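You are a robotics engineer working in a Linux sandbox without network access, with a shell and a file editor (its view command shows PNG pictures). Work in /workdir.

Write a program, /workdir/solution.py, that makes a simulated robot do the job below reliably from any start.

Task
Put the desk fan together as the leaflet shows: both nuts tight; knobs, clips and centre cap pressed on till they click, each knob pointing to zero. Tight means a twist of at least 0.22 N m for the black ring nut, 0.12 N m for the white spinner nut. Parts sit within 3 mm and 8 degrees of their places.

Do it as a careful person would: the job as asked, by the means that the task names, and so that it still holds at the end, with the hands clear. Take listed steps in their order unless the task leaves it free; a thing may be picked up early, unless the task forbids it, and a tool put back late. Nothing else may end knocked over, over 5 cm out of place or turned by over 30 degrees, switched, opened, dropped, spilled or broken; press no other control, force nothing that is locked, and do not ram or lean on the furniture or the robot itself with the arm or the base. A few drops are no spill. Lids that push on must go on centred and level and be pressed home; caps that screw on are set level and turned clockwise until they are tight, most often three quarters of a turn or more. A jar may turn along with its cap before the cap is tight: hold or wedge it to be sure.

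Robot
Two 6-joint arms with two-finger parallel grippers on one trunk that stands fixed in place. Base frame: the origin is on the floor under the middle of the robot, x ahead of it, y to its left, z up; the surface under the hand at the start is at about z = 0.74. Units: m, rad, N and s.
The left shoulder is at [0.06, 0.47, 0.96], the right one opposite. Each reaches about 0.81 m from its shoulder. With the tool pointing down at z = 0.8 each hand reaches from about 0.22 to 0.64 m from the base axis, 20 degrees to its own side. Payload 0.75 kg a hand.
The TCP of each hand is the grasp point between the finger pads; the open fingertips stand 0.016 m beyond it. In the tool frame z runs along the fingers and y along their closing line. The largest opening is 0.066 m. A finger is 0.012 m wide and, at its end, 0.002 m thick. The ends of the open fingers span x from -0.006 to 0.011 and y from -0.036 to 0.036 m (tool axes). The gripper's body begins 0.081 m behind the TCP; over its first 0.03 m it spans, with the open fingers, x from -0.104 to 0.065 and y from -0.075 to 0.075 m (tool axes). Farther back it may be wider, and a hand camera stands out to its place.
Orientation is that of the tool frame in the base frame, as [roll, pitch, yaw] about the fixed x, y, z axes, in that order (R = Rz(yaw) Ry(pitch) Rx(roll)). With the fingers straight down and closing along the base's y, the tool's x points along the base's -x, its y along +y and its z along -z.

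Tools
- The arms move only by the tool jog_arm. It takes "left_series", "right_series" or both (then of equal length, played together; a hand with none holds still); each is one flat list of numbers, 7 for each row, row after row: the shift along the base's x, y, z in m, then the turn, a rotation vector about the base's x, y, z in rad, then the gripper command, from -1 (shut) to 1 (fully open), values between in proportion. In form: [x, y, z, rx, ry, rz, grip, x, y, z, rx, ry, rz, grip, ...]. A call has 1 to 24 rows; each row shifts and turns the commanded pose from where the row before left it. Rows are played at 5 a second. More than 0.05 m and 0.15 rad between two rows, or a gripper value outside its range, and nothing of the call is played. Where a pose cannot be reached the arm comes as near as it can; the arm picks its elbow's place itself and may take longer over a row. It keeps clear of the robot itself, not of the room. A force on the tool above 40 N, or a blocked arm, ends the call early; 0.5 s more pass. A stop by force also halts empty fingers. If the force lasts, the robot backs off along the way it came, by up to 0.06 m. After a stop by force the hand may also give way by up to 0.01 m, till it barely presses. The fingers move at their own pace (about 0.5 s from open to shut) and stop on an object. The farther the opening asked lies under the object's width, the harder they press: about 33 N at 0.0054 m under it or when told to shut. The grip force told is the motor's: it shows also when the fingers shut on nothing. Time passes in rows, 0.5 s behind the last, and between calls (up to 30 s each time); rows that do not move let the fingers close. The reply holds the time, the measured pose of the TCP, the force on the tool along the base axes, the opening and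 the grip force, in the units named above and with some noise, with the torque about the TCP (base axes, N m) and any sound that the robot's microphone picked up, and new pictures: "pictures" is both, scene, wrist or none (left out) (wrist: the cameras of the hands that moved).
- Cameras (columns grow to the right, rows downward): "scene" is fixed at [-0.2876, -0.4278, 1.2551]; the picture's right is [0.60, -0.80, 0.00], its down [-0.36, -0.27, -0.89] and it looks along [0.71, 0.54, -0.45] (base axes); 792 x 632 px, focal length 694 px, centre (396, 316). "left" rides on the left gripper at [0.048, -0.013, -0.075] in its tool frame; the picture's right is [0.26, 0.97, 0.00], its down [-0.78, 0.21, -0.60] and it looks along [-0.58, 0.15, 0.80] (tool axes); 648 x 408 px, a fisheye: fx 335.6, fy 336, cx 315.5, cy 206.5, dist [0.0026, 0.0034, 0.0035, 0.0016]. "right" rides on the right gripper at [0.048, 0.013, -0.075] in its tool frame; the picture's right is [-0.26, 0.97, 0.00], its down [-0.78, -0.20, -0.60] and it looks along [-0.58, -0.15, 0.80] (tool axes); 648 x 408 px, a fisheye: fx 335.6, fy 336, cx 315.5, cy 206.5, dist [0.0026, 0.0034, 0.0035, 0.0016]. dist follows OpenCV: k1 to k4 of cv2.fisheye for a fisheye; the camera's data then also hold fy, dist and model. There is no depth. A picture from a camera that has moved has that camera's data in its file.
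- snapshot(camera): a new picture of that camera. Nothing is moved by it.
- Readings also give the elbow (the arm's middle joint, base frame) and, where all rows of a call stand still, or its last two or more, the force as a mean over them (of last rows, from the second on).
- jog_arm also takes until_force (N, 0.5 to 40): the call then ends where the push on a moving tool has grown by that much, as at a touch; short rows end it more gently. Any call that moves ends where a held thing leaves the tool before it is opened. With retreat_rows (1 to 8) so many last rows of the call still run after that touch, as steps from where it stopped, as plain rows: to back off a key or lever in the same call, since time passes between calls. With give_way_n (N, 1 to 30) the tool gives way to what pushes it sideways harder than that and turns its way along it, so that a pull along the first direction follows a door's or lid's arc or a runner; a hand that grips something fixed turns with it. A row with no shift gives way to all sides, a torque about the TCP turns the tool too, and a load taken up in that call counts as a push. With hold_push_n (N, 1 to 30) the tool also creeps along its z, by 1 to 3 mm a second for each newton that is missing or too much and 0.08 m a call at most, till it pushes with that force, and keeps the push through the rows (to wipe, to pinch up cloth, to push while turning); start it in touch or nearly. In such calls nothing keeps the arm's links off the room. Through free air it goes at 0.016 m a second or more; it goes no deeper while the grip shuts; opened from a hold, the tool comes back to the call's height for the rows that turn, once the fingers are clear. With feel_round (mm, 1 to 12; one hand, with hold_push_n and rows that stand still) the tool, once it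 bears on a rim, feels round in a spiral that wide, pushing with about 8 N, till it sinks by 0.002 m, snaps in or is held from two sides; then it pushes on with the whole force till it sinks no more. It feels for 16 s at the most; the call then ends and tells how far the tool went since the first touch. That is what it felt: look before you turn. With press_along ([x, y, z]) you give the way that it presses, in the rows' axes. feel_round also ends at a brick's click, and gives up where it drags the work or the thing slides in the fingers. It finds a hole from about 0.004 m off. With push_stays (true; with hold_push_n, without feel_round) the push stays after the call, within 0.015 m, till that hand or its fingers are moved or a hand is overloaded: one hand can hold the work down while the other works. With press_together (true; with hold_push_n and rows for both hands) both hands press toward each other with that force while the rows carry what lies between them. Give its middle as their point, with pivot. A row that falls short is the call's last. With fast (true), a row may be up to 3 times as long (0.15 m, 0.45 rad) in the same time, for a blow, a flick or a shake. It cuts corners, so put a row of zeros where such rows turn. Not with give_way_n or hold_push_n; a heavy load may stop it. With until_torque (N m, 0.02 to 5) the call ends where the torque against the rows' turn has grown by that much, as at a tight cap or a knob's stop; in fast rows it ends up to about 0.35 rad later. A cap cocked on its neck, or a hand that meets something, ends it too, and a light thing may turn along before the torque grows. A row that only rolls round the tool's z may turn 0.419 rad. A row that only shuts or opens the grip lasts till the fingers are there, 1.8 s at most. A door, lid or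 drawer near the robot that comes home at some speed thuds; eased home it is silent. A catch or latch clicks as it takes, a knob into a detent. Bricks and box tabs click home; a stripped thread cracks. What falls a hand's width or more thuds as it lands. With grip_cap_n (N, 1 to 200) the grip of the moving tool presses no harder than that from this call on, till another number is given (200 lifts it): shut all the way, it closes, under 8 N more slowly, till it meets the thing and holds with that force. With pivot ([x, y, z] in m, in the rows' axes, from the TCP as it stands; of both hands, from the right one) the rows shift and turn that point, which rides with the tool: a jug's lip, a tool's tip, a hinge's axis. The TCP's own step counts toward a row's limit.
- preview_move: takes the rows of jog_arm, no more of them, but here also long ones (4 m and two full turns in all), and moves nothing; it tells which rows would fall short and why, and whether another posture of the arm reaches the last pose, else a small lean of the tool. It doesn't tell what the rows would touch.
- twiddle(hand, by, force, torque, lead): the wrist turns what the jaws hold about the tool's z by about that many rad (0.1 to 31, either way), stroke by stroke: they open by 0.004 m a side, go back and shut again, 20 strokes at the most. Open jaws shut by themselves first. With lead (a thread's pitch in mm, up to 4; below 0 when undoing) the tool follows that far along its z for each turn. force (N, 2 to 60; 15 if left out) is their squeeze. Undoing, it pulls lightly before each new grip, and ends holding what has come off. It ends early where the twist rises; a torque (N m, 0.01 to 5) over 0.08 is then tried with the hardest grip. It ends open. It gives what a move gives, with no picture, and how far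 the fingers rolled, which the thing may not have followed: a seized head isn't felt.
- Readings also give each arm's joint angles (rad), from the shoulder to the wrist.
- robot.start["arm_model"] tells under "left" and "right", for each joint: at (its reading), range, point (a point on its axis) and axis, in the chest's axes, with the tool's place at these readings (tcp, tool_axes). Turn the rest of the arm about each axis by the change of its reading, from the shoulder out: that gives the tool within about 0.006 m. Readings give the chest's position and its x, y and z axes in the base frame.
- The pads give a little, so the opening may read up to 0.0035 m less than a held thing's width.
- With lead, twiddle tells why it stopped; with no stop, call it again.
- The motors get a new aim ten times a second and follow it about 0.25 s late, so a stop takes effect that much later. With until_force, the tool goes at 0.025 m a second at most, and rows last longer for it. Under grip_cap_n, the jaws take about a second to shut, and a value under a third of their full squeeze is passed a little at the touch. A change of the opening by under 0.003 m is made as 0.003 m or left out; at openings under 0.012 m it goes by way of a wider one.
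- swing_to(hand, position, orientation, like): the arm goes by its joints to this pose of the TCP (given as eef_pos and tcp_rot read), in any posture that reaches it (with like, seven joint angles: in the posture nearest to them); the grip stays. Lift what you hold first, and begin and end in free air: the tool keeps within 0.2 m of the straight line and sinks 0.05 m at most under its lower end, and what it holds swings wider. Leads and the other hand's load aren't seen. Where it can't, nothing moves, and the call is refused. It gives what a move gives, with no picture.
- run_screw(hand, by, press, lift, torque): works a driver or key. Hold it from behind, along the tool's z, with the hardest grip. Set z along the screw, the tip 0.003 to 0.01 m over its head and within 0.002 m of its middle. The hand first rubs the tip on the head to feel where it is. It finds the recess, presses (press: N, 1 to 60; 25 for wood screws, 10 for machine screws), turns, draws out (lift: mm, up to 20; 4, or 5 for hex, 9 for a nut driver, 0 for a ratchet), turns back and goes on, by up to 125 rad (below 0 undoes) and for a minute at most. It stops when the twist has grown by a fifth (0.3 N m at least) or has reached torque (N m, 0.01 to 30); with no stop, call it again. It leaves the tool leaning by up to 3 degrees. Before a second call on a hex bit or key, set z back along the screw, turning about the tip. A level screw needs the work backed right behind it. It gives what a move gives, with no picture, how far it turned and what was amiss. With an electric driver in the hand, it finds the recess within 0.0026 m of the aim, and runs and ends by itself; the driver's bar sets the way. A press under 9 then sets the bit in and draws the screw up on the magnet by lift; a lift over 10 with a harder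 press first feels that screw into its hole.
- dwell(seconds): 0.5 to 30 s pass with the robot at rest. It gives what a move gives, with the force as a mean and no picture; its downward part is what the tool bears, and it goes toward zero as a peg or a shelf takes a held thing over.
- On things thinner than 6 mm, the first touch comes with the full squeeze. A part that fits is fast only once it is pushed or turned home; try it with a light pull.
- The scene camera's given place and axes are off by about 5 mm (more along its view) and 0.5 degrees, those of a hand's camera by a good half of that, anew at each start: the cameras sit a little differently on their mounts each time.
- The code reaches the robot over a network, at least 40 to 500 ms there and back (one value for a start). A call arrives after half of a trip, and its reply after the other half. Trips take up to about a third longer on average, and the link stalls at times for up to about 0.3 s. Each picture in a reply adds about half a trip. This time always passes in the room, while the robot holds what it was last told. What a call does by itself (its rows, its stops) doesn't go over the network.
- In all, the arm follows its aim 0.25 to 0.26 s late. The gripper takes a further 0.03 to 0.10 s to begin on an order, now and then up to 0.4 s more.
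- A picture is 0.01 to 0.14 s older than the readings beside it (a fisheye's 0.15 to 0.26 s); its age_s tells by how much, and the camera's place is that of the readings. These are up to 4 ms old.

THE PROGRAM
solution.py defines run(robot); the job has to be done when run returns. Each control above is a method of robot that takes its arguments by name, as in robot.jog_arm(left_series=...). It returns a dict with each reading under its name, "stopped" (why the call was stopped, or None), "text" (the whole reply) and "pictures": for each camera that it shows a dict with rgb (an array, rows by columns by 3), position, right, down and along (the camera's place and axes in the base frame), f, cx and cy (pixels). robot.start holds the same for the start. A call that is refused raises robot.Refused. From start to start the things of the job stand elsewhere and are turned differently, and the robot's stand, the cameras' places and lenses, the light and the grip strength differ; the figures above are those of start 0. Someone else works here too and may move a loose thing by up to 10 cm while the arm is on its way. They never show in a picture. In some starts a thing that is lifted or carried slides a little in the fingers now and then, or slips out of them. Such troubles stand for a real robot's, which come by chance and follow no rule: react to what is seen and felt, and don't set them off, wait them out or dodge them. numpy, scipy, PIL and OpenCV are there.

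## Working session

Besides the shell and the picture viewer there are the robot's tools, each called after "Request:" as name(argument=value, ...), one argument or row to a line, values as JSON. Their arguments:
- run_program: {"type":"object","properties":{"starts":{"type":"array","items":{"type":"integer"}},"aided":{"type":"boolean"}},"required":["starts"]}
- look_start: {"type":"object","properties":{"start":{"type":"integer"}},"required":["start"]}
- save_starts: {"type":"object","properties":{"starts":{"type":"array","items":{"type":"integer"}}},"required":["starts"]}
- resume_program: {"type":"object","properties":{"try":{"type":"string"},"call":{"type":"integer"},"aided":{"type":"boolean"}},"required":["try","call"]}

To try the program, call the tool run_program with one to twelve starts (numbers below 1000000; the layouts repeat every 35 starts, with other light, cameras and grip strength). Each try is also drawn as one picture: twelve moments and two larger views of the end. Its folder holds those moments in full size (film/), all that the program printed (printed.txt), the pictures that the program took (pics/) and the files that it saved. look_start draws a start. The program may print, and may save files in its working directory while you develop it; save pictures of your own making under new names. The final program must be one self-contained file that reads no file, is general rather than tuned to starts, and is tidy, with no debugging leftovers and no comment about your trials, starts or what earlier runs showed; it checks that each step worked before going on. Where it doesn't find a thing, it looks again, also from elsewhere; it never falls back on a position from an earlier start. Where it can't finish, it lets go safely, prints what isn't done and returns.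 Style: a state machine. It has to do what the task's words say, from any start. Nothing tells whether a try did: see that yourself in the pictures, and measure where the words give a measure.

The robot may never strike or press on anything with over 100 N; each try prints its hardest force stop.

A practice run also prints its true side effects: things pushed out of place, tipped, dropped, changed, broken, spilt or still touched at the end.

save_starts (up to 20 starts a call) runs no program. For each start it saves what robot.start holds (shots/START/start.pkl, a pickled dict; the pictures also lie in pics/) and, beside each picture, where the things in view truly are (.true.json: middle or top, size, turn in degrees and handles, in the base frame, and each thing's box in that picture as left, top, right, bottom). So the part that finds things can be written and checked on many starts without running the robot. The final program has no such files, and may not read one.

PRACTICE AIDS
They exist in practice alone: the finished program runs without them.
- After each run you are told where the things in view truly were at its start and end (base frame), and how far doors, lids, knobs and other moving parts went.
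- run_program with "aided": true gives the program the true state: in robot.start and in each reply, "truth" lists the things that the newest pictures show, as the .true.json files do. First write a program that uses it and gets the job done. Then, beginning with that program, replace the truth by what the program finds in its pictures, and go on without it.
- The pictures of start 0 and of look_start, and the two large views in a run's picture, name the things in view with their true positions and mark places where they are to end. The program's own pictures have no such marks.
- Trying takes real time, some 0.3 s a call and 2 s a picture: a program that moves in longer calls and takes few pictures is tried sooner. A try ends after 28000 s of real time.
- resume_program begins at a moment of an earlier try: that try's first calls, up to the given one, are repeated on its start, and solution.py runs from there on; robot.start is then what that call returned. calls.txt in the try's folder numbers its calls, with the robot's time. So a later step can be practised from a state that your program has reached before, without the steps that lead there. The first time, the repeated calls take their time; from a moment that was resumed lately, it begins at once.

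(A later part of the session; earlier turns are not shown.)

```bash
cd /workdir; cat src/c_view.py src/e_parts.py src/d_fingers.py
```

```text
from b_shapes import *  # BUILD-DROP

# ----------------------------------------------------------------------------------------------
# Pictures, and the fitting of bodies to their edges.
# ----------------------------------------------------------------------------------------------


class View:
    """One picture with its lens.  Points are given in the camera's frame (right, down, along)."""

    def __init__(self, picture):
        self.smooth = cv2.GaussianBlur(np.asarray(picture["rgb"], np.uint16) * 256, (0, 0), 0.7)
        self.height, self.width = self.smooth.shape[:2]
        axes = np.c_[picture["right"], picture["down"], picture["along"]]
        self.pose = pose(picture["position"], Rotation.from_matrix(axes).as_matrix())
        self.fisheye = picture.get("model") == "fisheye"
        self.focal = np.array([picture["f"], picture.get("fy", picture["f"])], float)
        self.centre = np.array([picture["cx"], picture["cy"]], float) - (0 if self.fisheye else 0.5)
        self.bend = np.r_[np.asarray(picture.get("dist", np.zeros(4)), float)[3::-1], 1]
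        self.free = np.ones((self.height, self.width), bool)

    def project(self, points):
        points = np.asarray(points, float)
        if not self.fisheye:
            return points[..., :2] / np.maximum(points[..., 2:], 1e-6) * self.focal + self.centre
        aside = np.hypot(points[..., :1], points[..., 1:2]) + 1e-12
        angle = np.arctan2(aside, points[..., 2:])
        return points[..., :2] * (angle * np.polyval(self.bend, angle ** 2) / aside) * self.focal + self.centre

    def rays(self, pixels):
        flat = (np.asarray(pixels, float) - self.centre) / self.focal
        bent = np.hypot(flat[..., :1], flat[..., 1:]) + 1e-12
        angle = bent if self.fisheye else np.arctan(bent)
        for _ in range(5 if self.fisheye else 0):
            angle = bent / np.polyval(self.bend, angle ** 2)
        return np.concatenate([flat / bent * np.sin(angle), np.cos(angle)], axis=-1)

    def sees(self, pixels, border=3):
        """Which pixels lie in the picture and are not covered by the hand."""
        column, row = np.round(np.nan_to_num(pixels)).astype(int).T
        inside = (column >= border) & (column < self.width - border) & (row >= border) & (row < self.height - border)
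        return inside & self.free[np.clip(row, 0, self.height - 1), np.clip(column, 0, self.width - 1)]

    def colours(self, pixels):
        pixels = np.asarray(pixels, np.float32)
        grid = pixels.reshape(-1, 1, 2) if pixels.ndim < 3 else pixels.reshape(len(pixels), -1, 2)
        found = cv2.remap(self.smooth, grid, None, cv2.INTER_LINEAR, borderMode=cv2.BORDER_REPLICATE)
        return found.reshape(pixels.shape[:-1] + (3,)) / np.float32(256)


# For each look, the mix of log colours that falls where an edge is crossed from the inside.
FALLING = np.array([[0, 0, 0], [0.2, 0.3, 0.5], [-0.4, -0.4, -0.2], [-1, 0.5, 0.5], [1, 0, -1]], np.float32)


def edge_strength(inner, outer, looks):
    """How strongly the colours on the two sides speak of an edge with that look."""
    mean = (inner + outer).sum(-1) / 6
    strength = norm(inner - outer, axis=-1) / np.sqrt(mean + 12)
    fall = np.einsum("n...c,nc->n...", np.log((inner + 12) / (outer + 12)), FALLING[looks])
    plain = (looks == ANY).reshape((-1,) + (1,) * (fall.ndim - 1))
    return np.where(plain | (fall > 0), strength, 0)


class Outline:
    """The edges of a body as they should lie in a picture.  `blockers` are (body, pose) pairs."""

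    def __init__(self, view, body, where, blockers=()):
        points, tangents, outward, looks = body.edges(inverse(where)[:3, 3])
        points = apply(where, points)
        seen = view.sees(view.project(points))
        for other, other_where in blockers:
            back = inverse(other_where)
            seen[seen] = ~other.hides(apply(back, points[seen]), back[:3, 3], 1.0 * MM)
        self.points, self.looks = points[seen], looks[seen]
        self.pixels = view.project(self.points)
        self.slopes = np.stack([view.project(self.points + 1e-5 * axis) - self.pixels for axis in np.eye(3)], 2) / 1e-5
        tangents, outward = (np.einsum("nij,nj->ni", self.slopes, v[seen] @ where[:3, :3].T) for v in (tangents, outward))
        normals = tangents[:, ::-1] * [1, -1] / np.maximum(norm(tangents, axis=1), 1e-9)[:, None]
        self.normals = normals * np.where((normals * outward).sum(1) < 0, -1, 1)[:, None]

    def __len__(self):
        return len(self.points)

    def profiles(self, view, reach, step=0.5):
        """Offsets along the normals, in pixels, and the edge strength at each."""
        span = round(1 / step)
        offsets = np.arange(-round(reach / step) - span, round(reach / step) + span + 1) * step
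        colours = view.colours(self.pixels[:, None] + offsets[:, None] * self.normals[:, None])
        return offsets[span:-span], edge_strength(colours[:, :-2 * span], colours[:, 2 * span:], self.looks)

    def match(self, view, spread):
        """For each point, how far off the likeliest edge lies along its normal, and how sure that is."""
        offsets, strength = self.profiles(view, 2.5 * spread + 1)
        before, middle, after = strength[:, :-2], strength[:, 1:-1], strength[:, 2:]
        sure = np.where((middle > before) & (middle >= after), middle ** 2 / (middle ** 2 + 1.5), 0)
        best = np.argmax(sure * np.exp(-0.5 * (offsets[1:-1] / (1.5 * spread)) ** 2), axis=1)
        pick = np.arange(len(self)), best
        curve = np.minimum(before[pick] - 2 * middle[pick] + after[pick], -1e-6)
        shift = np.clip(0.5 * (before[pick] - after[pick]) / curve, -1, 1)
        return offsets[1:-1][best] + shift * (offsets[1] - offsets[0]), sure[pick]

    def jacobian(self, origin):
        """How the points move along their normals for a step of the body in the camera's frame."""
        by_shift = np.einsum("ni,nij->nj", self.normals, self.slopes)
        return np.c_[by_shift, np.cross(self.points - origin, by_shift)]


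CHANCE = 0.3  # the support that an outline may get from edges which are not its own


class Fit:
    """A pose in the camera's frame, its covariance, and the share of the edges that bear it out."""

    def __init__(self, where, covariance=None, support=0.0, count=0):
        self.where, self.covariance, self.support, self.count = where, covariance, support, count
        self.merit = (support - CHANCE) * count


def spread_of(shift, twist, axes=None):
    """Covariance of a pose from standard deviations along the given axes."""
    frame = np.kron(np.eye(2), np.eye(3) if axes is None else axes)
    return frame @ np.diag(np.r_[np.resize(shift, 3), np.resize(twist, 3)] ** 2) @ frame.T


def fit_edges(view, body, where, expected, covariance, blockers=(), spreads=(4, 3, 2, 1.5, 1, 0.8, 0.8)):
    """Draw the body's pose onto the picture's edges, held by what is expected of it."""
    prior = np.linalg.inv(covariance)
    fit = Fit(where, covariance)
    for spread in spreads:
        outline = Outline(view, body, where, blockers)
        if len(outline) < 8:
            return Fit(where, covariance)
        offsets, sure = outline.match(view, spread)
        jacobian = outline.jacobian(where[:3, 3])
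        wanted = difference(expected, where)
        step = np.zeros(6)
        for _ in range(4):
            misses = offsets - jacobian @ step
            weights = sure / (1 + (misses / spread) ** 2) ** 2 / max(spread, 1.0) ** 2
            information = jacobian.T @ (jacobian * weights[:, None]) + prior
            step = np.linalg.solve(information, jacobian.T @ (weights * offsets) + prior @ wanted)
        where = nudged(where, step)
        support = float(np.mean(sure * np.exp(-0.5 * (offsets - jacobian @ step) ** 2)))
        fit = Fit(where, np.linalg.inv(information), support, len(outline))
    return fit


def slide(view, body, where, reach, blockers=()):
    """Search the picture round a pose for the best match of the body's outline, by turning the
    camera.  Returns the score and the pose."""
    outline = Outline(view, body, where, blockers)
    if len(outline) < 8:
        return 0.0, where
    chosen = np.unique(np.linspace(0, len(outline) - 1, 160).astype(int))
    stride = max(1.5, reach / 12)
    line = np.arange(-math.ceil(reach / stride), math.ceil(reach / stride) + 1) * stride
    shifts = np.stack(np.meshgrid(line, line), -1).reshape(-1, 2)
    pixels = outline.pixels[chosen, None] + shifts
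    across = outline.normals[chosen, None] * (0.6 + 0.6 * stride)
    strength = edge_strength(view.colours(pixels - across), view.colours(pixels + across), outline.looks[chosen])
    scores = (strength ** 2 / (strength ** 2 + 6)).mean(0)
    best = np.argmax(scores)
    middle = outline.pixels.mean(0)
    swing = turn_between(view.rays(middle), view.rays(middle + shifts[best]))
    return float(scores[best]), pose(rotation=swing) @ where


def sight(view, body, guesses, shift, twist, reach=0.0, blockers=(), tries=3):
    """The best fit near any of the guessed poses, all in the base frame.  Shift and twist say how
    far it may be from its guess, and the reach how far round each guess the picture is searched."""
    back = inverse(view.pose)
    blockers = [(other, back @ where) for other, where in blockers]
    covariance = spread_of(shift, twist, back[:3, :3])
    starts = [(0.0, back @ guess, back @ guess) for guess in guesses]
    if reach:
        pixels = reach * view.focal[0] / norm(starts[0][1][:3, 3])
        starts = [(*slide(view, body, guess, pixels, blockers), guess) for _, _, guess in starts]
        starts = sorted(starts, key=lambda start: -start[0])[:tries]
    fits = [fit_edges(view, body, start, guess, covariance, blockers) for _, start, guess in starts]
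    best = max(fits, key=lambda fit: fit.merit)
    best.pose = view.pose @ best.where
    return best
from d_fingers import *  # BUILD-DROP

# ----------------------------------------------------------------------------------------------
# The parts of the fan.  Each has its origin in the middle of its underside and z along its axis;
# the stand's origin is under the motor's axis, with the knobs toward -y.
# ----------------------------------------------------------------------------------------------

TAB_RADIUS = 84.3
TAB_ANGLES = (45, 135, 225, 315)
KNOB_X, KNOB_Y = 32.0, -66.0


def stand_body():
    solids = [Solid((62.1, 72.1, 22.5), (0, 20.8), shows="tc", at=placed(0, -22), pitch=4),
              Solid((62, 72, 22.4), (1, 18), ANY, "b", placed(0, -22), pitch=8),
              Solid(26.9, (45.9, 87.8)),
              Solid((12.6, 12.6, 0.3), (87.8, 93.1), ANY, "tc"),
              Solid(9.9, (93.1, 106.4), ANY, "tc"),
              Solid(2.8, (106.4, 144), ANY, "ts")]
    for side in (-1, 1):
        solids += [Solid(2.85, (22, 30.5), ANY, "s", placed(side * KNOB_X, KNOB_Y), pitch=1.5),
                   Solid((3.2, 9.9, 0.5), (22, 71.3), ANY, "tcs", placed(side * 31.3, 0), pitch=4),
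                   Solid(7.55, (34.6, 39.1), TEAL, "tbs", placed(0, 0, 62.5, rot_y(side * 90 * DEG)))]
        for vent in (rot_z(angle * DEG) for angle in range(0, 360, 20)):
            solids.append(Wire(vent @ (27, side * 1.2, 54), vent @ (27, side * 1.2, 72), vent @ (0, side, 0), DARK, 4))
    return Body(solids)


def white_guard_body():
    solids = [Solid(76.6, (26, 36.3), shows="tcbsh", hole=71.9, pitch=4),
              Solid(27.2, (0, 5.2), shows="tch", hole=(13.2, 13.2, 0.2))]
    for tab in map(round_about, TAB_ANGLES):
        solids += [Solid((9.4, 7, 2), (32, 36.5), shows="t", at=tab @ placed(82.3)),
                   Solid(2.4, (36.5, 48.9), ANY, "ts", tab @ placed(TAB_RADIUS))]
    return Body(solids)


def teal_guard_body():
    solids = [Solid(76.5, (0, 6), TEAL, "bs", hole=72.5, pitch=4),
              Solid(21.7, (30, 33.2), TEAL, "t"),
              Solid(9.8, (33.2, 43.5), ANY, "tc")]
    for tab in map(round_about, TAB_ANGLES):
        solids += [Solid((9.4, 6.9, 2), (0, 4.7), TEAL, "tb", tab @ placed(82.3)),
                   Solid(3.8, (0, 4.7), ANY, "hc", tab @ placed(TAB_RADIUS), hole=2.8, solid=False)]
    return Body(solids)


def propeller_body():
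    blade = np.array([(16.1, -13.6, 3.5), (25.9, -25.4, 2.8), (35.8, -33.4, 2.8), (44.2, -33.5, 3.8),
                      (52.9, -28.6, 5.2), (62.0, -11.5, 8.3), (62.8, 6.1, 10.9), (56.7, 22.2, 13.5),
                      (49.1, 30.4, 14.9), (41.0, 32.5, 16.0), (30.9, 28.3, 16.6), (17.2, 13.9, 15.8)])
    solids = [Solid(15.1, (0, 20), ANY, "tch", hole=3.0, pitch=1.5)]
    for angle in (0, 120, 240):
        corners = blade @ rot_z(angle * DEG).T
        solids += [Wire(a, b, np.cross(b - a, UP), WARM, 4) for a, b in zip(corners, corners[1:])]
    return Body(solids)


def knob_body(look):
    return Body([Solid(13.1, (0, 13.7), look, "tbs", pitch=1.5),
                 Solid((1.2, 5.1, 0.1), (15.9, 16), LIGHT, "t", placed(0, 5.9), pitch=0.8, solid=False)])


def lid_body(radius, height, *marks):
    return Body([Solid(radius, (0, height), ANY, "t", pitch=1.5),
                 Solid(radius, (0, height - 1), ANY, "bs", pitch=1.5), *marks])


def blades():
    """Plates that stand in for the faces of the propeller's blades."""
    return [Solid((24, 34, 22), (-1, 1), shows="", at=round_about(angle) @ placed(39.5, 0, 9.7, turn_between(UP, unit((0, -0.19, 1)))))
            for angle in (0, 120, 240)]


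def hoops(*rings):
    """Thin rings, as (radius, height) pairs, that stand in for a guard's wires."""
    return [Solid(radius, (z - 1, z), hole=radius - 1) for radius, z in rings]


class Kind:
    """A sort of part.  Sizes are given in millimetres.
    tint: the mixes of log colours in which it stands out from what lies round it
    period: the turn in degrees after which it looks the same, 0 if it is round
    hold: the width between the pads, the height of their middle, and of the fingertips
    bulk: solids that take up room and hide what is behind them, but whose edges are not looked for"""

    def __init__(self, name, body, radius, height, tint, hold, period=0, bulk=()):
        self.name, self.body, self.tint, self.period = name, body, np.atleast_2d(np.asarray(tint, np.float32)), period
        self.radius, self.height = radius * MM, height * MM
        self.small = radius < 30
        self.width, self.hold_z, self.tips_z = np.array(hold) * MM
        solids = [solid for solid in body.solids if solid.solid] + list(bulk)
        self.skin = np.concatenate([solid.skin(5 * MM) for solid in solids]
                                   + [solid.rows[0] for solid in body.solids if isinstance(solid, Wire)])
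        self.hull, self.cover = Hull(self.skin), Body(solids)
        self.opening = min(self.width + 14 * MM, FULL_GAP)
        self.release = min(self.width + 10 * MM, FULL_GAP)
        self.hover = max(35 * MM, self.height - self.tips_z + 15 * MM)


BLACK, WHITE, BRIGHT = (-0.4, -0.4, -0.4), (0, 0.6, 2.4), 3 * np.eye(3, dtype=np.float32)
STAND = Kind("stand", stand_body(), 104, 144, BRIGHT, (53.8, 82, 73), 360)
SPEED_KNOB = Kind("speed knob", knob_body(DARK), 13.1, 16, BLACK, (26.2, 10, 5), 360)
TIMER_KNOB = Kind("timer knob", knob_body(WARM), 13.1, 16, (1, -1, 0), (26.2, 10, 5), 360)
WHITE_GUARD = Kind("white guard", white_guard_body(), 92, 49, BRIGHT, (4.2, 33, 29.8), 90,
                   hoops((50, 5), (62, 10), (71, 20)))
RING_NUT = Kind("ring nut", Body([Solid(20.1, (0, 9.8), DARK, "tbsh", hole=11.1, pitch=1.5)]),
                20.1, 10, BLACK, (39.5, 5.5, 2))
SPACER = Kind("spacer", Body([Solid(8.05, (0, 8.3), WARM, "tcbsh", hole=3.0, pitch=1)]),
              8.05, 8.3, (-0.3, 1.5, -1.2), (16.1, 5, 2.2))
PROPELLER = Kind("propeller", propeller_body(), 63, 20, [(1, -1, 0), (0.5, 0, -0.5)], (30.2, 17.5, 14.5), 120, blades())
SPINNER_NUT = Kind("spinner nut", lid_body(12.1, 13.5), 12.1, 14.5, WHITE, (24.2, 8, 4))
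TEAL_GUARD = Kind("teal guard", teal_guard_body(), 92, 44, (-2, 1, 1), (19.6, 39, 35.3), 90,
                  hoops((76, 14), (70, 22), (60, 28), (45, 32), (33, 33)))
CLIP = Kind("clip", Body([Solid(6.25, (0, 11.4), DARK, "tbs", pitch=1, chamfer=1.2)]), 6.35, 12.6, BLACK, (12.7, 8.5, 4.5))
CAP = Kind("centre cap", lid_body(19.1, 12.7, Solid(13.95, (13.9, 14), DARK, "t", pitch=2, solid=False),
                                  Solid(12.15, (13.9, 14), LIGHT, "t", pitch=2, solid=False)),
           19.1, 14, WHITE, (38.2, 8, 4))
# The log colours of the small parts against grey: lightness, redness and blueness.
COLOURS = {**dict.fromkeys((SPEED_KNOB, RING_NUT, CLIP), (-0.95, 0.06, -0.04)), **dict.fromkeys((SPINNER_NUT, CAP), (0.35, 0, -0.03)),
           TIMER_KNOB: (-0.65, 0.85, -0.13), SPACER: (0, 0.14, -0.75)}
KNOBS, NUTS, GUARDS = (SPEED_KNOB, TIMER_KNOB), (RING_NUT, SPINNER_NUT), (WHITE_GUARD, TEAL_GUARD)


class Thing:
    """One part and where it lies."""

    def __init__(self, kind, where):
        self.kind, self.pose, self.views = kind, where, []

    @property
    def middle(self):
        return apply(self.pose, UP * self.kind.height / 2)

    @property
    def upright(self):
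        return tilt_of(self.pose) < 7 * DEG

    @property
    def skin(self):
        return apply(self.pose, self.kind.skin)

    def covers(self, place):
        """Whether the place lies within its outline or right at it, seen from above."""
        if self.kind is STAND:
            return bool(np.all(np.abs(apply(inverse(self.pose), [*place[:2], 0])[:2] / MM - (0, -22)) < (62, 72)))
        radius = {PROPELLER: 20 * MM, WHITE_GUARD: 70 * MM, TEAL_GUARD: 76 * MM}.get(self.kind, self.kind.radius + 4 * MM)
        return norm(self.middle[:2] - place[:2]) < radius
from c_view import *  # BUILD-DROP

# ----------------------------------------------------------------------------------------------
# The fingers as the hand's camera sees them.  Millimetres in the tool frame; y counts outward
# from the pad.
# ----------------------------------------------------------------------------------------------

FULL_GAP = 0.066
TIP_X = 2.5
TIP_Z = 16.0
FINGER_HULLS = (
    [(4.8, -0.1, 16), (-4.8, -0.1, 16), (4.8, 2.2, 16), (-4.8, 2.2, 16),
     (17, 4.5, -40), (16.3, 26.2, -40), (-25, 5.5, -40), (-25, 26, -40)],
    [(x, y, z) for y in (5.5, 26) for x, z in ((17, -38), (21, -40.5), (23.5, -46), (23.5, -52), (21.5, -57), (17, -61),
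                                               (17, -80), (-29, -80), (-29, -52), (-25, -40))],
)


def finger_points(points, side, gap):
    return (np.array(points, float) + [TIP_X, gap / MM / 2, 0]) * [1, side, 1]


def open_fingers(gap):
    """The outlines of both fingers near their tips."""
    wires = []
    for side in (1, -1):
        near, far, outer, outer_root, far_root = finger_points(
            [(4.82, -0.09, TIP_Z), (-4.82, -0.09, TIP_Z), (4.82, 2.16, TIP_Z), (14.18, 21.86, -30), (-17.8, 3.53, -20)],
            side, gap)
        wires += [Wire(outer, outer_root, (0, side, 0.3), DARK, 30), Wire(far, far_root, (-1, 0, 0), DARK, 30),
                  Wire(far, near, (0, 0, 1), DARK, 10)]
    return Body(wires)


def mask_fingers(view, mount, gap):
    """Mark the pixels that the fingers cover."""
    covered = np.zeros(view.free.shape, np.uint8)
    shares = np.linspace(0, 1, 7)[:, None, None, None]
    for side in (1, -1):
        for hull in FINGER_HULLS:
            corners = apply(inverse(mount), finger_points(hull, side, gap) * MM)
            pixels = view.project(corners[:, None] * shares + corners * (1 - shares)).reshape(-1, 2)
            cv2.fillConvexPoly(covered, cv2.convexHull(np.round(pixels).astype(np.int32)), 1)
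    view.free = cv2.dilate(covered, np.ones((5, 5), np.uint8)) == 0


def fit_mount(view, given, gap):
    """The camera's true place on the hand, from the open fingers in its picture."""
    expected = inverse(given)
    covariance = spread_of((3 * MM, 3 * MM, 6 * MM), 0.3 * DEG)
    lever = np.eye(6)
    lever[:3, 3:] = np.cross(np.eye(3), expected[:3, 3]).T
    covariance = lever @ covariance @ lever.T
    starts = [nudged(expected, np.array([0, down, depth, 0, 0, 0]) * MM) for down in (-2, 2) for depth in (-6, 0, 6)]
    fits = [fit_edges(view, open_fingers(gap), start, expected, covariance, spreads=(10, 8, 6, 4, 3, 2, 1, 0.7, 0.7))
            for start in starts]
    best = max(fits, key=lambda fit: fit.support)
    return inverse(best.where), best.support
```

```bash
cd /workdir; cat src/f_arm.py
```

```text
from e_parts import *  # BUILD-DROP

# ----------------------------------------------------------------------------------------------
# One arm: its linkage, what its readings miss, and moves that allow for the joints' friction.
# Joints: waist, shoulder, elbow, forearm roll, wrist pitch, wrist twist.
# ----------------------------------------------------------------------------------------------

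UPPER_ARM, ELBOW_STEP, FOREARM, HAND_LENGTH = 0.3, 0.05955, 0.3, 0.2
ELBOW_REACH, ELBOW_LEAD = math.hypot(UPPER_ARM, ELBOW_STEP), math.atan2(ELBOW_STEP, UPPER_ARM)
JOINT_RANGE = np.array([(-2.6, -1.2, ELBOW_LEAD + 0.29, -2.0, 0.22, -2.95), (2.6, 1.2, 2.75, 2.0, 2.1, 2.95)])
DOWN = np.diag([-1.0, 1.0, -1.0])
WRIST_DROOP = 0.007
USUAL_ERRORS = np.r_[np.zeros(8), 4 * MM]
JOINT_STIFFNESS = np.array([57.0, 240.0, 220.0, 30.0, 37.0, 10.0])
SHOULDER, TWIST = np.eye(6)[[1, 5]]
WRIST_SHAKE = np.outer([0.014, -0.010, 0.006, -0.003, 0], [0, 0, 0, 1, 1, 1])


class Setback(Exception):
    """A step did not go as planned."""


class Lost(Setback):
    """What is known of the table no longer fits what is seen."""


def turns_about(axis, angles):
    first, second = (axis + 1) % 3, (axis + 2) % 3
    result = np.zeros(np.shape(angles) + (3, 3))
    result[..., axis, axis] = 1
    result[..., first, first] = result[..., second, second] = np.cos(angles)
    result[..., second, first], result[..., first, second] = np.sin(angles), -np.sin(angles)
    return result


def linkage(shoulder, joints):
    """The tool's poses and the elbow's places for joint angles."""
    q = np.moveaxis(np.asarray(joints, float), -1, 0)
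    upper = turns_about(2, q[0]) @ turns_about(1, q[1])
    lower = upper @ turns_about(1, q[2])
    elbow = shoulder + upper @ np.array([ELBOW_STEP, 0, UPPER_ARM])
    tool = np.zeros(q[0].shape + (4, 4))
    tool[..., :3, :3] = lower @ turns_about(2, q[3]) @ turns_about(1, q[4]) @ turns_about(2, q[5])
    tool[..., :3, 3] = elbow + lower[..., 2] * FOREARM + tool[..., :3, 2] * HAND_LENGTH
    tool[..., 3, 3] = 1
    return tool, elbow


def joint_angles(shoulder, tool):
    """The joint angles for the tool's poses; the elbow comes out straight beyond the reach."""
    x, y, z = np.moveaxis(tool[..., :3, 3] - tool[..., :3, 2] * HAND_LENGTH - shoulder, -1, 0)
    square = x ** 2 + y ** 2 + z ** 2
    bend = np.arccos(np.clip((square - ELBOW_REACH ** 2 - FOREARM ** 2) / (2 * ELBOW_REACH * FOREARM), -1, 1))
    waist = np.arctan2(y, x)
    slope = np.arctan2(np.hypot(x, y), z) - np.arctan2(FOREARM * np.sin(bend), ELBOW_REACH + FOREARM * np.cos(bend))
    wrist = np.swapaxes(turns_about(2, waist) @ turns_about(1, slope + bend), -1, -2) @ tool[..., :3, :3]
    return np.stack([waist, slope - ELBOW_LEAD, bend + ELBOW_LEAD, np.arctan2(wrist[..., 1, 2], wrist[..., 0, 2]),
                     np.arccos(np.clip(wrist[..., 2, 2], -1, 1)), np.arctan2(wrist[..., 2, 1], -wrist[..., 2, 0])], -1)


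def wrist_droop(joints):
    """How far the hand's weight turns the wrist beyond its readings."""
    slope, roll, pitch = joints[..., 1] + joints[..., 2], joints[..., 3], joints[..., 4]
    droop = np.zeros(np.shape(joints))
    droop[..., 3] = -np.sin(slope) * np.sin(pitch) * np.sin(roll)
    droop[..., 4] = np.sin(slope) * np.cos(pitch) * np.cos(roll) + np.cos(slope) * np.sin(pitch)
    return droop * WRIST_DROOP


def friction_lag(joints):
    """How far each joint's command stands from it after a move toward lesser and greater angles."""
    forearm = FOREARM * math.sin(joints[1] + joints[2])
    reach = ELBOW_REACH * math.sin(joints[1] + ELBOW_LEAD) + forearm
    sag = np.array([0, -39 * reach, -34 * forearm, 0, 0, 0])
    band = np.array([2, max(35 * reach - 2.5, 4), 7, 3, 3.2, 2.4])
    return (sag - band) * 1e-3, (sag + band) * 1e-3


def hand_turn(yaw, lean):
    """Fingers down, the camera looking toward the yaw, and the tips swung that way by the lean."""
    return turns_about(2, yaw) @ turns_about(1, -np.asarray(lean)) @ DOWN


def straight(first, last, count):
    step = difference(last, first)
    return np.array([nudged(first, step * (k + 1) / count) for k in range(count)])


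class Link:
    """The robot, with its latest readings and a count of the parts that it has heard snap on and not pop off."""

    def __init__(self, robot):
        self.robot, self.latest = robot, robot.start
        self.clicks = 0

    def call(self, control, **arguments):
        try:
            reply = getattr(self.robot, control)(**arguments)
        except self.robot.Refused as refusal:
            raise Setback(f"{control} was refused: {refusal}")
        if "left_eef_pos" in reply:
            self.latest = reply
        self.clicks += sum(line.count("snap") - line.count("pop") for line in reply["text"].splitlines() if line.startswith("heard"))
        return reply


class Arm:
    def __init__(self, link, name):
        self.link, self.name = link, name
        self.side = 1 if name == "left" else -1
        start = link.robot.start
        self.shoulder = np.array(start["arm_model"][name]["point"][1]) + np.round(start["chest position"], 3)
        self.errors = USUAL_ERRORS
        self.mount = inverse(self.read_pose()) @ View(start["pictures"][name]).pose
        self.aim = joint_angles(self.shoulder, pose(self.reading("eef_pos") + 7 * MM * UP, DOWN))
        self.opening = FULL_GAP

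    def reading(self, name):
        return np.array(self.link.latest[f"{self.name}_{name}"], float)

    def read_pose(self):
        return pose(self.reading("eef_pos"), Rotation.from_euler("xyz", self.reading("tcp_rot")).as_matrix())

    @property
    def joints(self):
        return joint_angles(self.shoulder, self.read_pose())

    @property
    def neutral(self):
        """The command with which the hand stays where it is and presses on nothing."""
        return self.joints + np.mean(friction_lag(self.joints), 0)

    @property
    def gap(self):
        return float(self.reading("finger_gap"))

    @property
    def grip_command(self):
        return float(np.clip(2 * self.opening / FULL_GAP - 1, -1, 1))

    @property
    def tool(self):
        return self.tool_at(self.joints)

    def tool_at(self, joints, errors=None):
        """Where the tool truly is at these readings."""
        errors = self.errors if errors is None else errors
        return linkage(self.shoulder + errors[6:], joints + errors[:6] + wrist_droop(joints))[0]

    def joints_for(self, tool):
        joints = joint_angles(self.shoulder + self.errors[6:], tool)
        joints = joints - self.errors[:6] - wrist_droop(joints)
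        joints[..., 5] = wrap(joints[..., 5])
        return joints

    def slack(self, joints):
        """How far the joints are from their nearest limit."""
        return np.minimum(joints - JOINT_RANGE[0], JOINT_RANGE[1] - joints).min(-1)

    def rows_to(self, aims, pace):
        """Rows that take the command through these joint angles, at most `pace` metres each."""
        rows, here = [], self.aim
        for aim in aims:
            for count in range(1, 200):
                tools = linkage(self.shoulder, np.linspace(here, aim, count + 1))[0]
                steps = np.array([difference(b, a) for a, b in zip(tools, tools[1:])])
                if norm(steps[:, :3], axis=1).max() <= pace and norm(steps[:, 3:], axis=1).max() <= 0.145:
                    break
            rows += [[*map(float, step), self.grip_command] for step in steps]
            here = aim
        return rows

    def send(self, rows, aim, look=False, **options):
        """Play rows that take the command to the aim.  A stop is a setback unless it was asked for or
        comes from the jolt of the fingers."""
        batches = np.array_split(rows, math.ceil(len(rows) / 24))
        for number, batch in enumerate(batches, 1):
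            pictures = {"pictures": "wrist"} if look and number == len(batches) else {}
            reply = self.link.call("jog_arm", **{f"{self.name}_series": np.ravel(batch).tolist()}, **pictures, **options)
            if reply["stopped"] or "out of reach" in reply["text"]:
                aim = None
            if reply["stopped"]:
                break
        self.aim = self.neutral if aim is None else aim
        if reply["stopped"] and not {"until_torque", "feel_round", "grip_cap_n"} & set(options):
            raise Lost(reply["stopped"])
        return reply

    def play(self, aims, pace=0.04, rest=0, **options):
        """Send the command through joint angles, then rest for so many rows.  The elbow is kept bent."""
        aims = np.array(aims)
        aims[:, 2] = np.maximum(aims[:, 2], JOINT_RANGE[0, 2] - 0.05)
        return self.send(self.rows_to(list(aims) + [aims[-1]] * rest, pace), aims[-1], **options)

    def lead(self, path):
        """Commands that bring the joints along a path although friction holds each one back, and
        the way that each joint goes last."""
        aims, here, ahead, ways = [], self.joints, self.aim - self.joints, np.zeros(6)
        for joints in path:
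            moving = np.abs(joints - here) > 1.2e-3
            ways = np.where(moving, np.sign(joints - here), ways)
            if not aims:
                aims.append(here + np.choose(ways.astype(int) + 1, np.insert(friction_lag(here), 1, ahead, 0)))
            here = np.where(moving, joints, here)
            aims.append(here + np.choose(ways.astype(int) + 1, np.insert(friction_lag(here), 1, ahead, 0)))
        return aims, ways

    def follow(self, path, free=True, **options):
        """Go along a path of joint angles.  Where the hand comes to rest in free air, that tells
        where its command truly stands."""
        aims, ways = self.lead(path)
        reply = self.play(aims, **options)
        if free and options.get("rest"):
            low, high = friction_lag(self.joints)
            ahead = self.aim - self.joints
            self.aim += 0.5 * (np.choose(ways.astype(int) + 1, [low, np.clip(ahead, low, high), high]) - ahead)
        return reply

    def line(self, first, last):
        """Joint angles along a straight move of the tool."""
        step = difference(last, first)
        count = math.ceil(max(norm(step[:3]) / 0.03, norm(step[3:]) / 0.13, 1))
        return list(self.joints_for(straight(first, last, count)))

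    def move(self, target, **options):
        return self.follow(self.line(self.tool, target), **options)

    def rates(self, joints, held):
        """How a frame that rides with the tool moves with each joint."""
        here = self.tool_at(joints) @ held
        return np.array([difference(tool @ held, here) for tool in self.tool_at(joints + 1e-6 * np.eye(6))]).T / 1e-6

    def settle(self, target, held=np.eye(4), tolerance=0.5 * MM, height=1.2 * MM, lever=0.02):
        """Bring a frame that rides with the tool onto the target.  The wrist does the fine part, with
        a dying shake that works off its friction, while the big joints' command stands still."""
        base, moves = self.neutral, 0
        for attempt in range(10):
            miss, leeway = difference(target, self.tool @ held), np.clip(attempt / 4, 1, 2)
            if norm(miss[:2]) > 3.5 * MM or abs(miss[2]) > height * min(1 + attempt / 4, 2) or norm(miss[3:]) > 1.5 * DEG * leeway:
                if moves == 6:
                    break
                self.move(target @ inverse(held), rest=1, pace=0.012)
                base, moves = self.neutral, moves + 1
            elif math.hypot(*miss[:2], miss[5] * lever) > tolerance * leeway:
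                step = np.linalg.solve(self.rates(self.joints, held)[[0, 1, 5], 3:], miss[[0, 1, 5]])
                self.play(np.r_[base[:3], self.neutral[3:] + step] + WRIST_SHAKE, rest=1)
            else:
                break

    def drag(self, target):
        """Go on to the target against a load: the command moves by as much as the hand is short."""
        return self.play([self.aim + self.joints_for(target) - self.joints], pace=0.004, rest=1)

    def relax(self, **options):
        """Take the command back to where the hand is, so that it presses on nothing."""
        return self.play([self.neutral], pace=0.01, **options)

    def bear(self, held, force, rest=2):
        """Push straight down with the held frame, with this force beyond the shoulder's friction."""
        joints = self.joints
        load = self.rates(joints, held)[2] * -force / JOINT_STIFFNESS
        return self.play([np.where(SHOULDER, joints + friction_lag(joints)[1], self.neutral) + load], pace=0.005, rest=rest)

    def feel(self, held, push=4, width=3):
        """Feel round for the hole.  The command creeps meanwhile; the load tells where to."""
        reply = self.play([self.aim], rest=1, hold_push_n=push, feel_round=width, press_along=[0, 0, -1])
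        if not reply["stopped"]:
            load = self.rates(self.joints, held)[:3].T @ -self.reading("contact_force") / JOINT_STIFFNESS
            self.aim = self.neutral + load
        return reply

    def roll(self, angle, pace=0.4, rest=1, **options):
        """Turn the last joint alone, by at most `pace` radians a row."""
        count = math.ceil(abs(angle) / pace)
        step = linkage(self.shoulder, self.aim)[0][:3, 2] * angle / max(count, 1)
        rows = [[0, 0, 0, *step, self.grip_command]] * count + [[0] * 6 + [self.grip_command]] * rest
        return self.send(rows, self.aim + TWIST * angle, **options)

    def grip(self, opening, rest=2, **options):
        """Move the fingers.  Their jolt loosens the joints, so the command is put where the hand is."""
        self.opening = opening
        return self.play([self.neutral], rest=rest, **options)

    def view(self, reply):
        view = View(reply["pictures"][self.name])
        view.arm, view.joints, view.gap = self, self.joints, self.gap
        return self.locate(view)

    def locate(self, view):
        view.pose = self.tool_at(view.joints) @ self.mount
        mask_fingers(view, self.mount, view.gap)
        return view

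    def look(self):
        return self.view(self.link.call("snapshot", camera=self.name))
```

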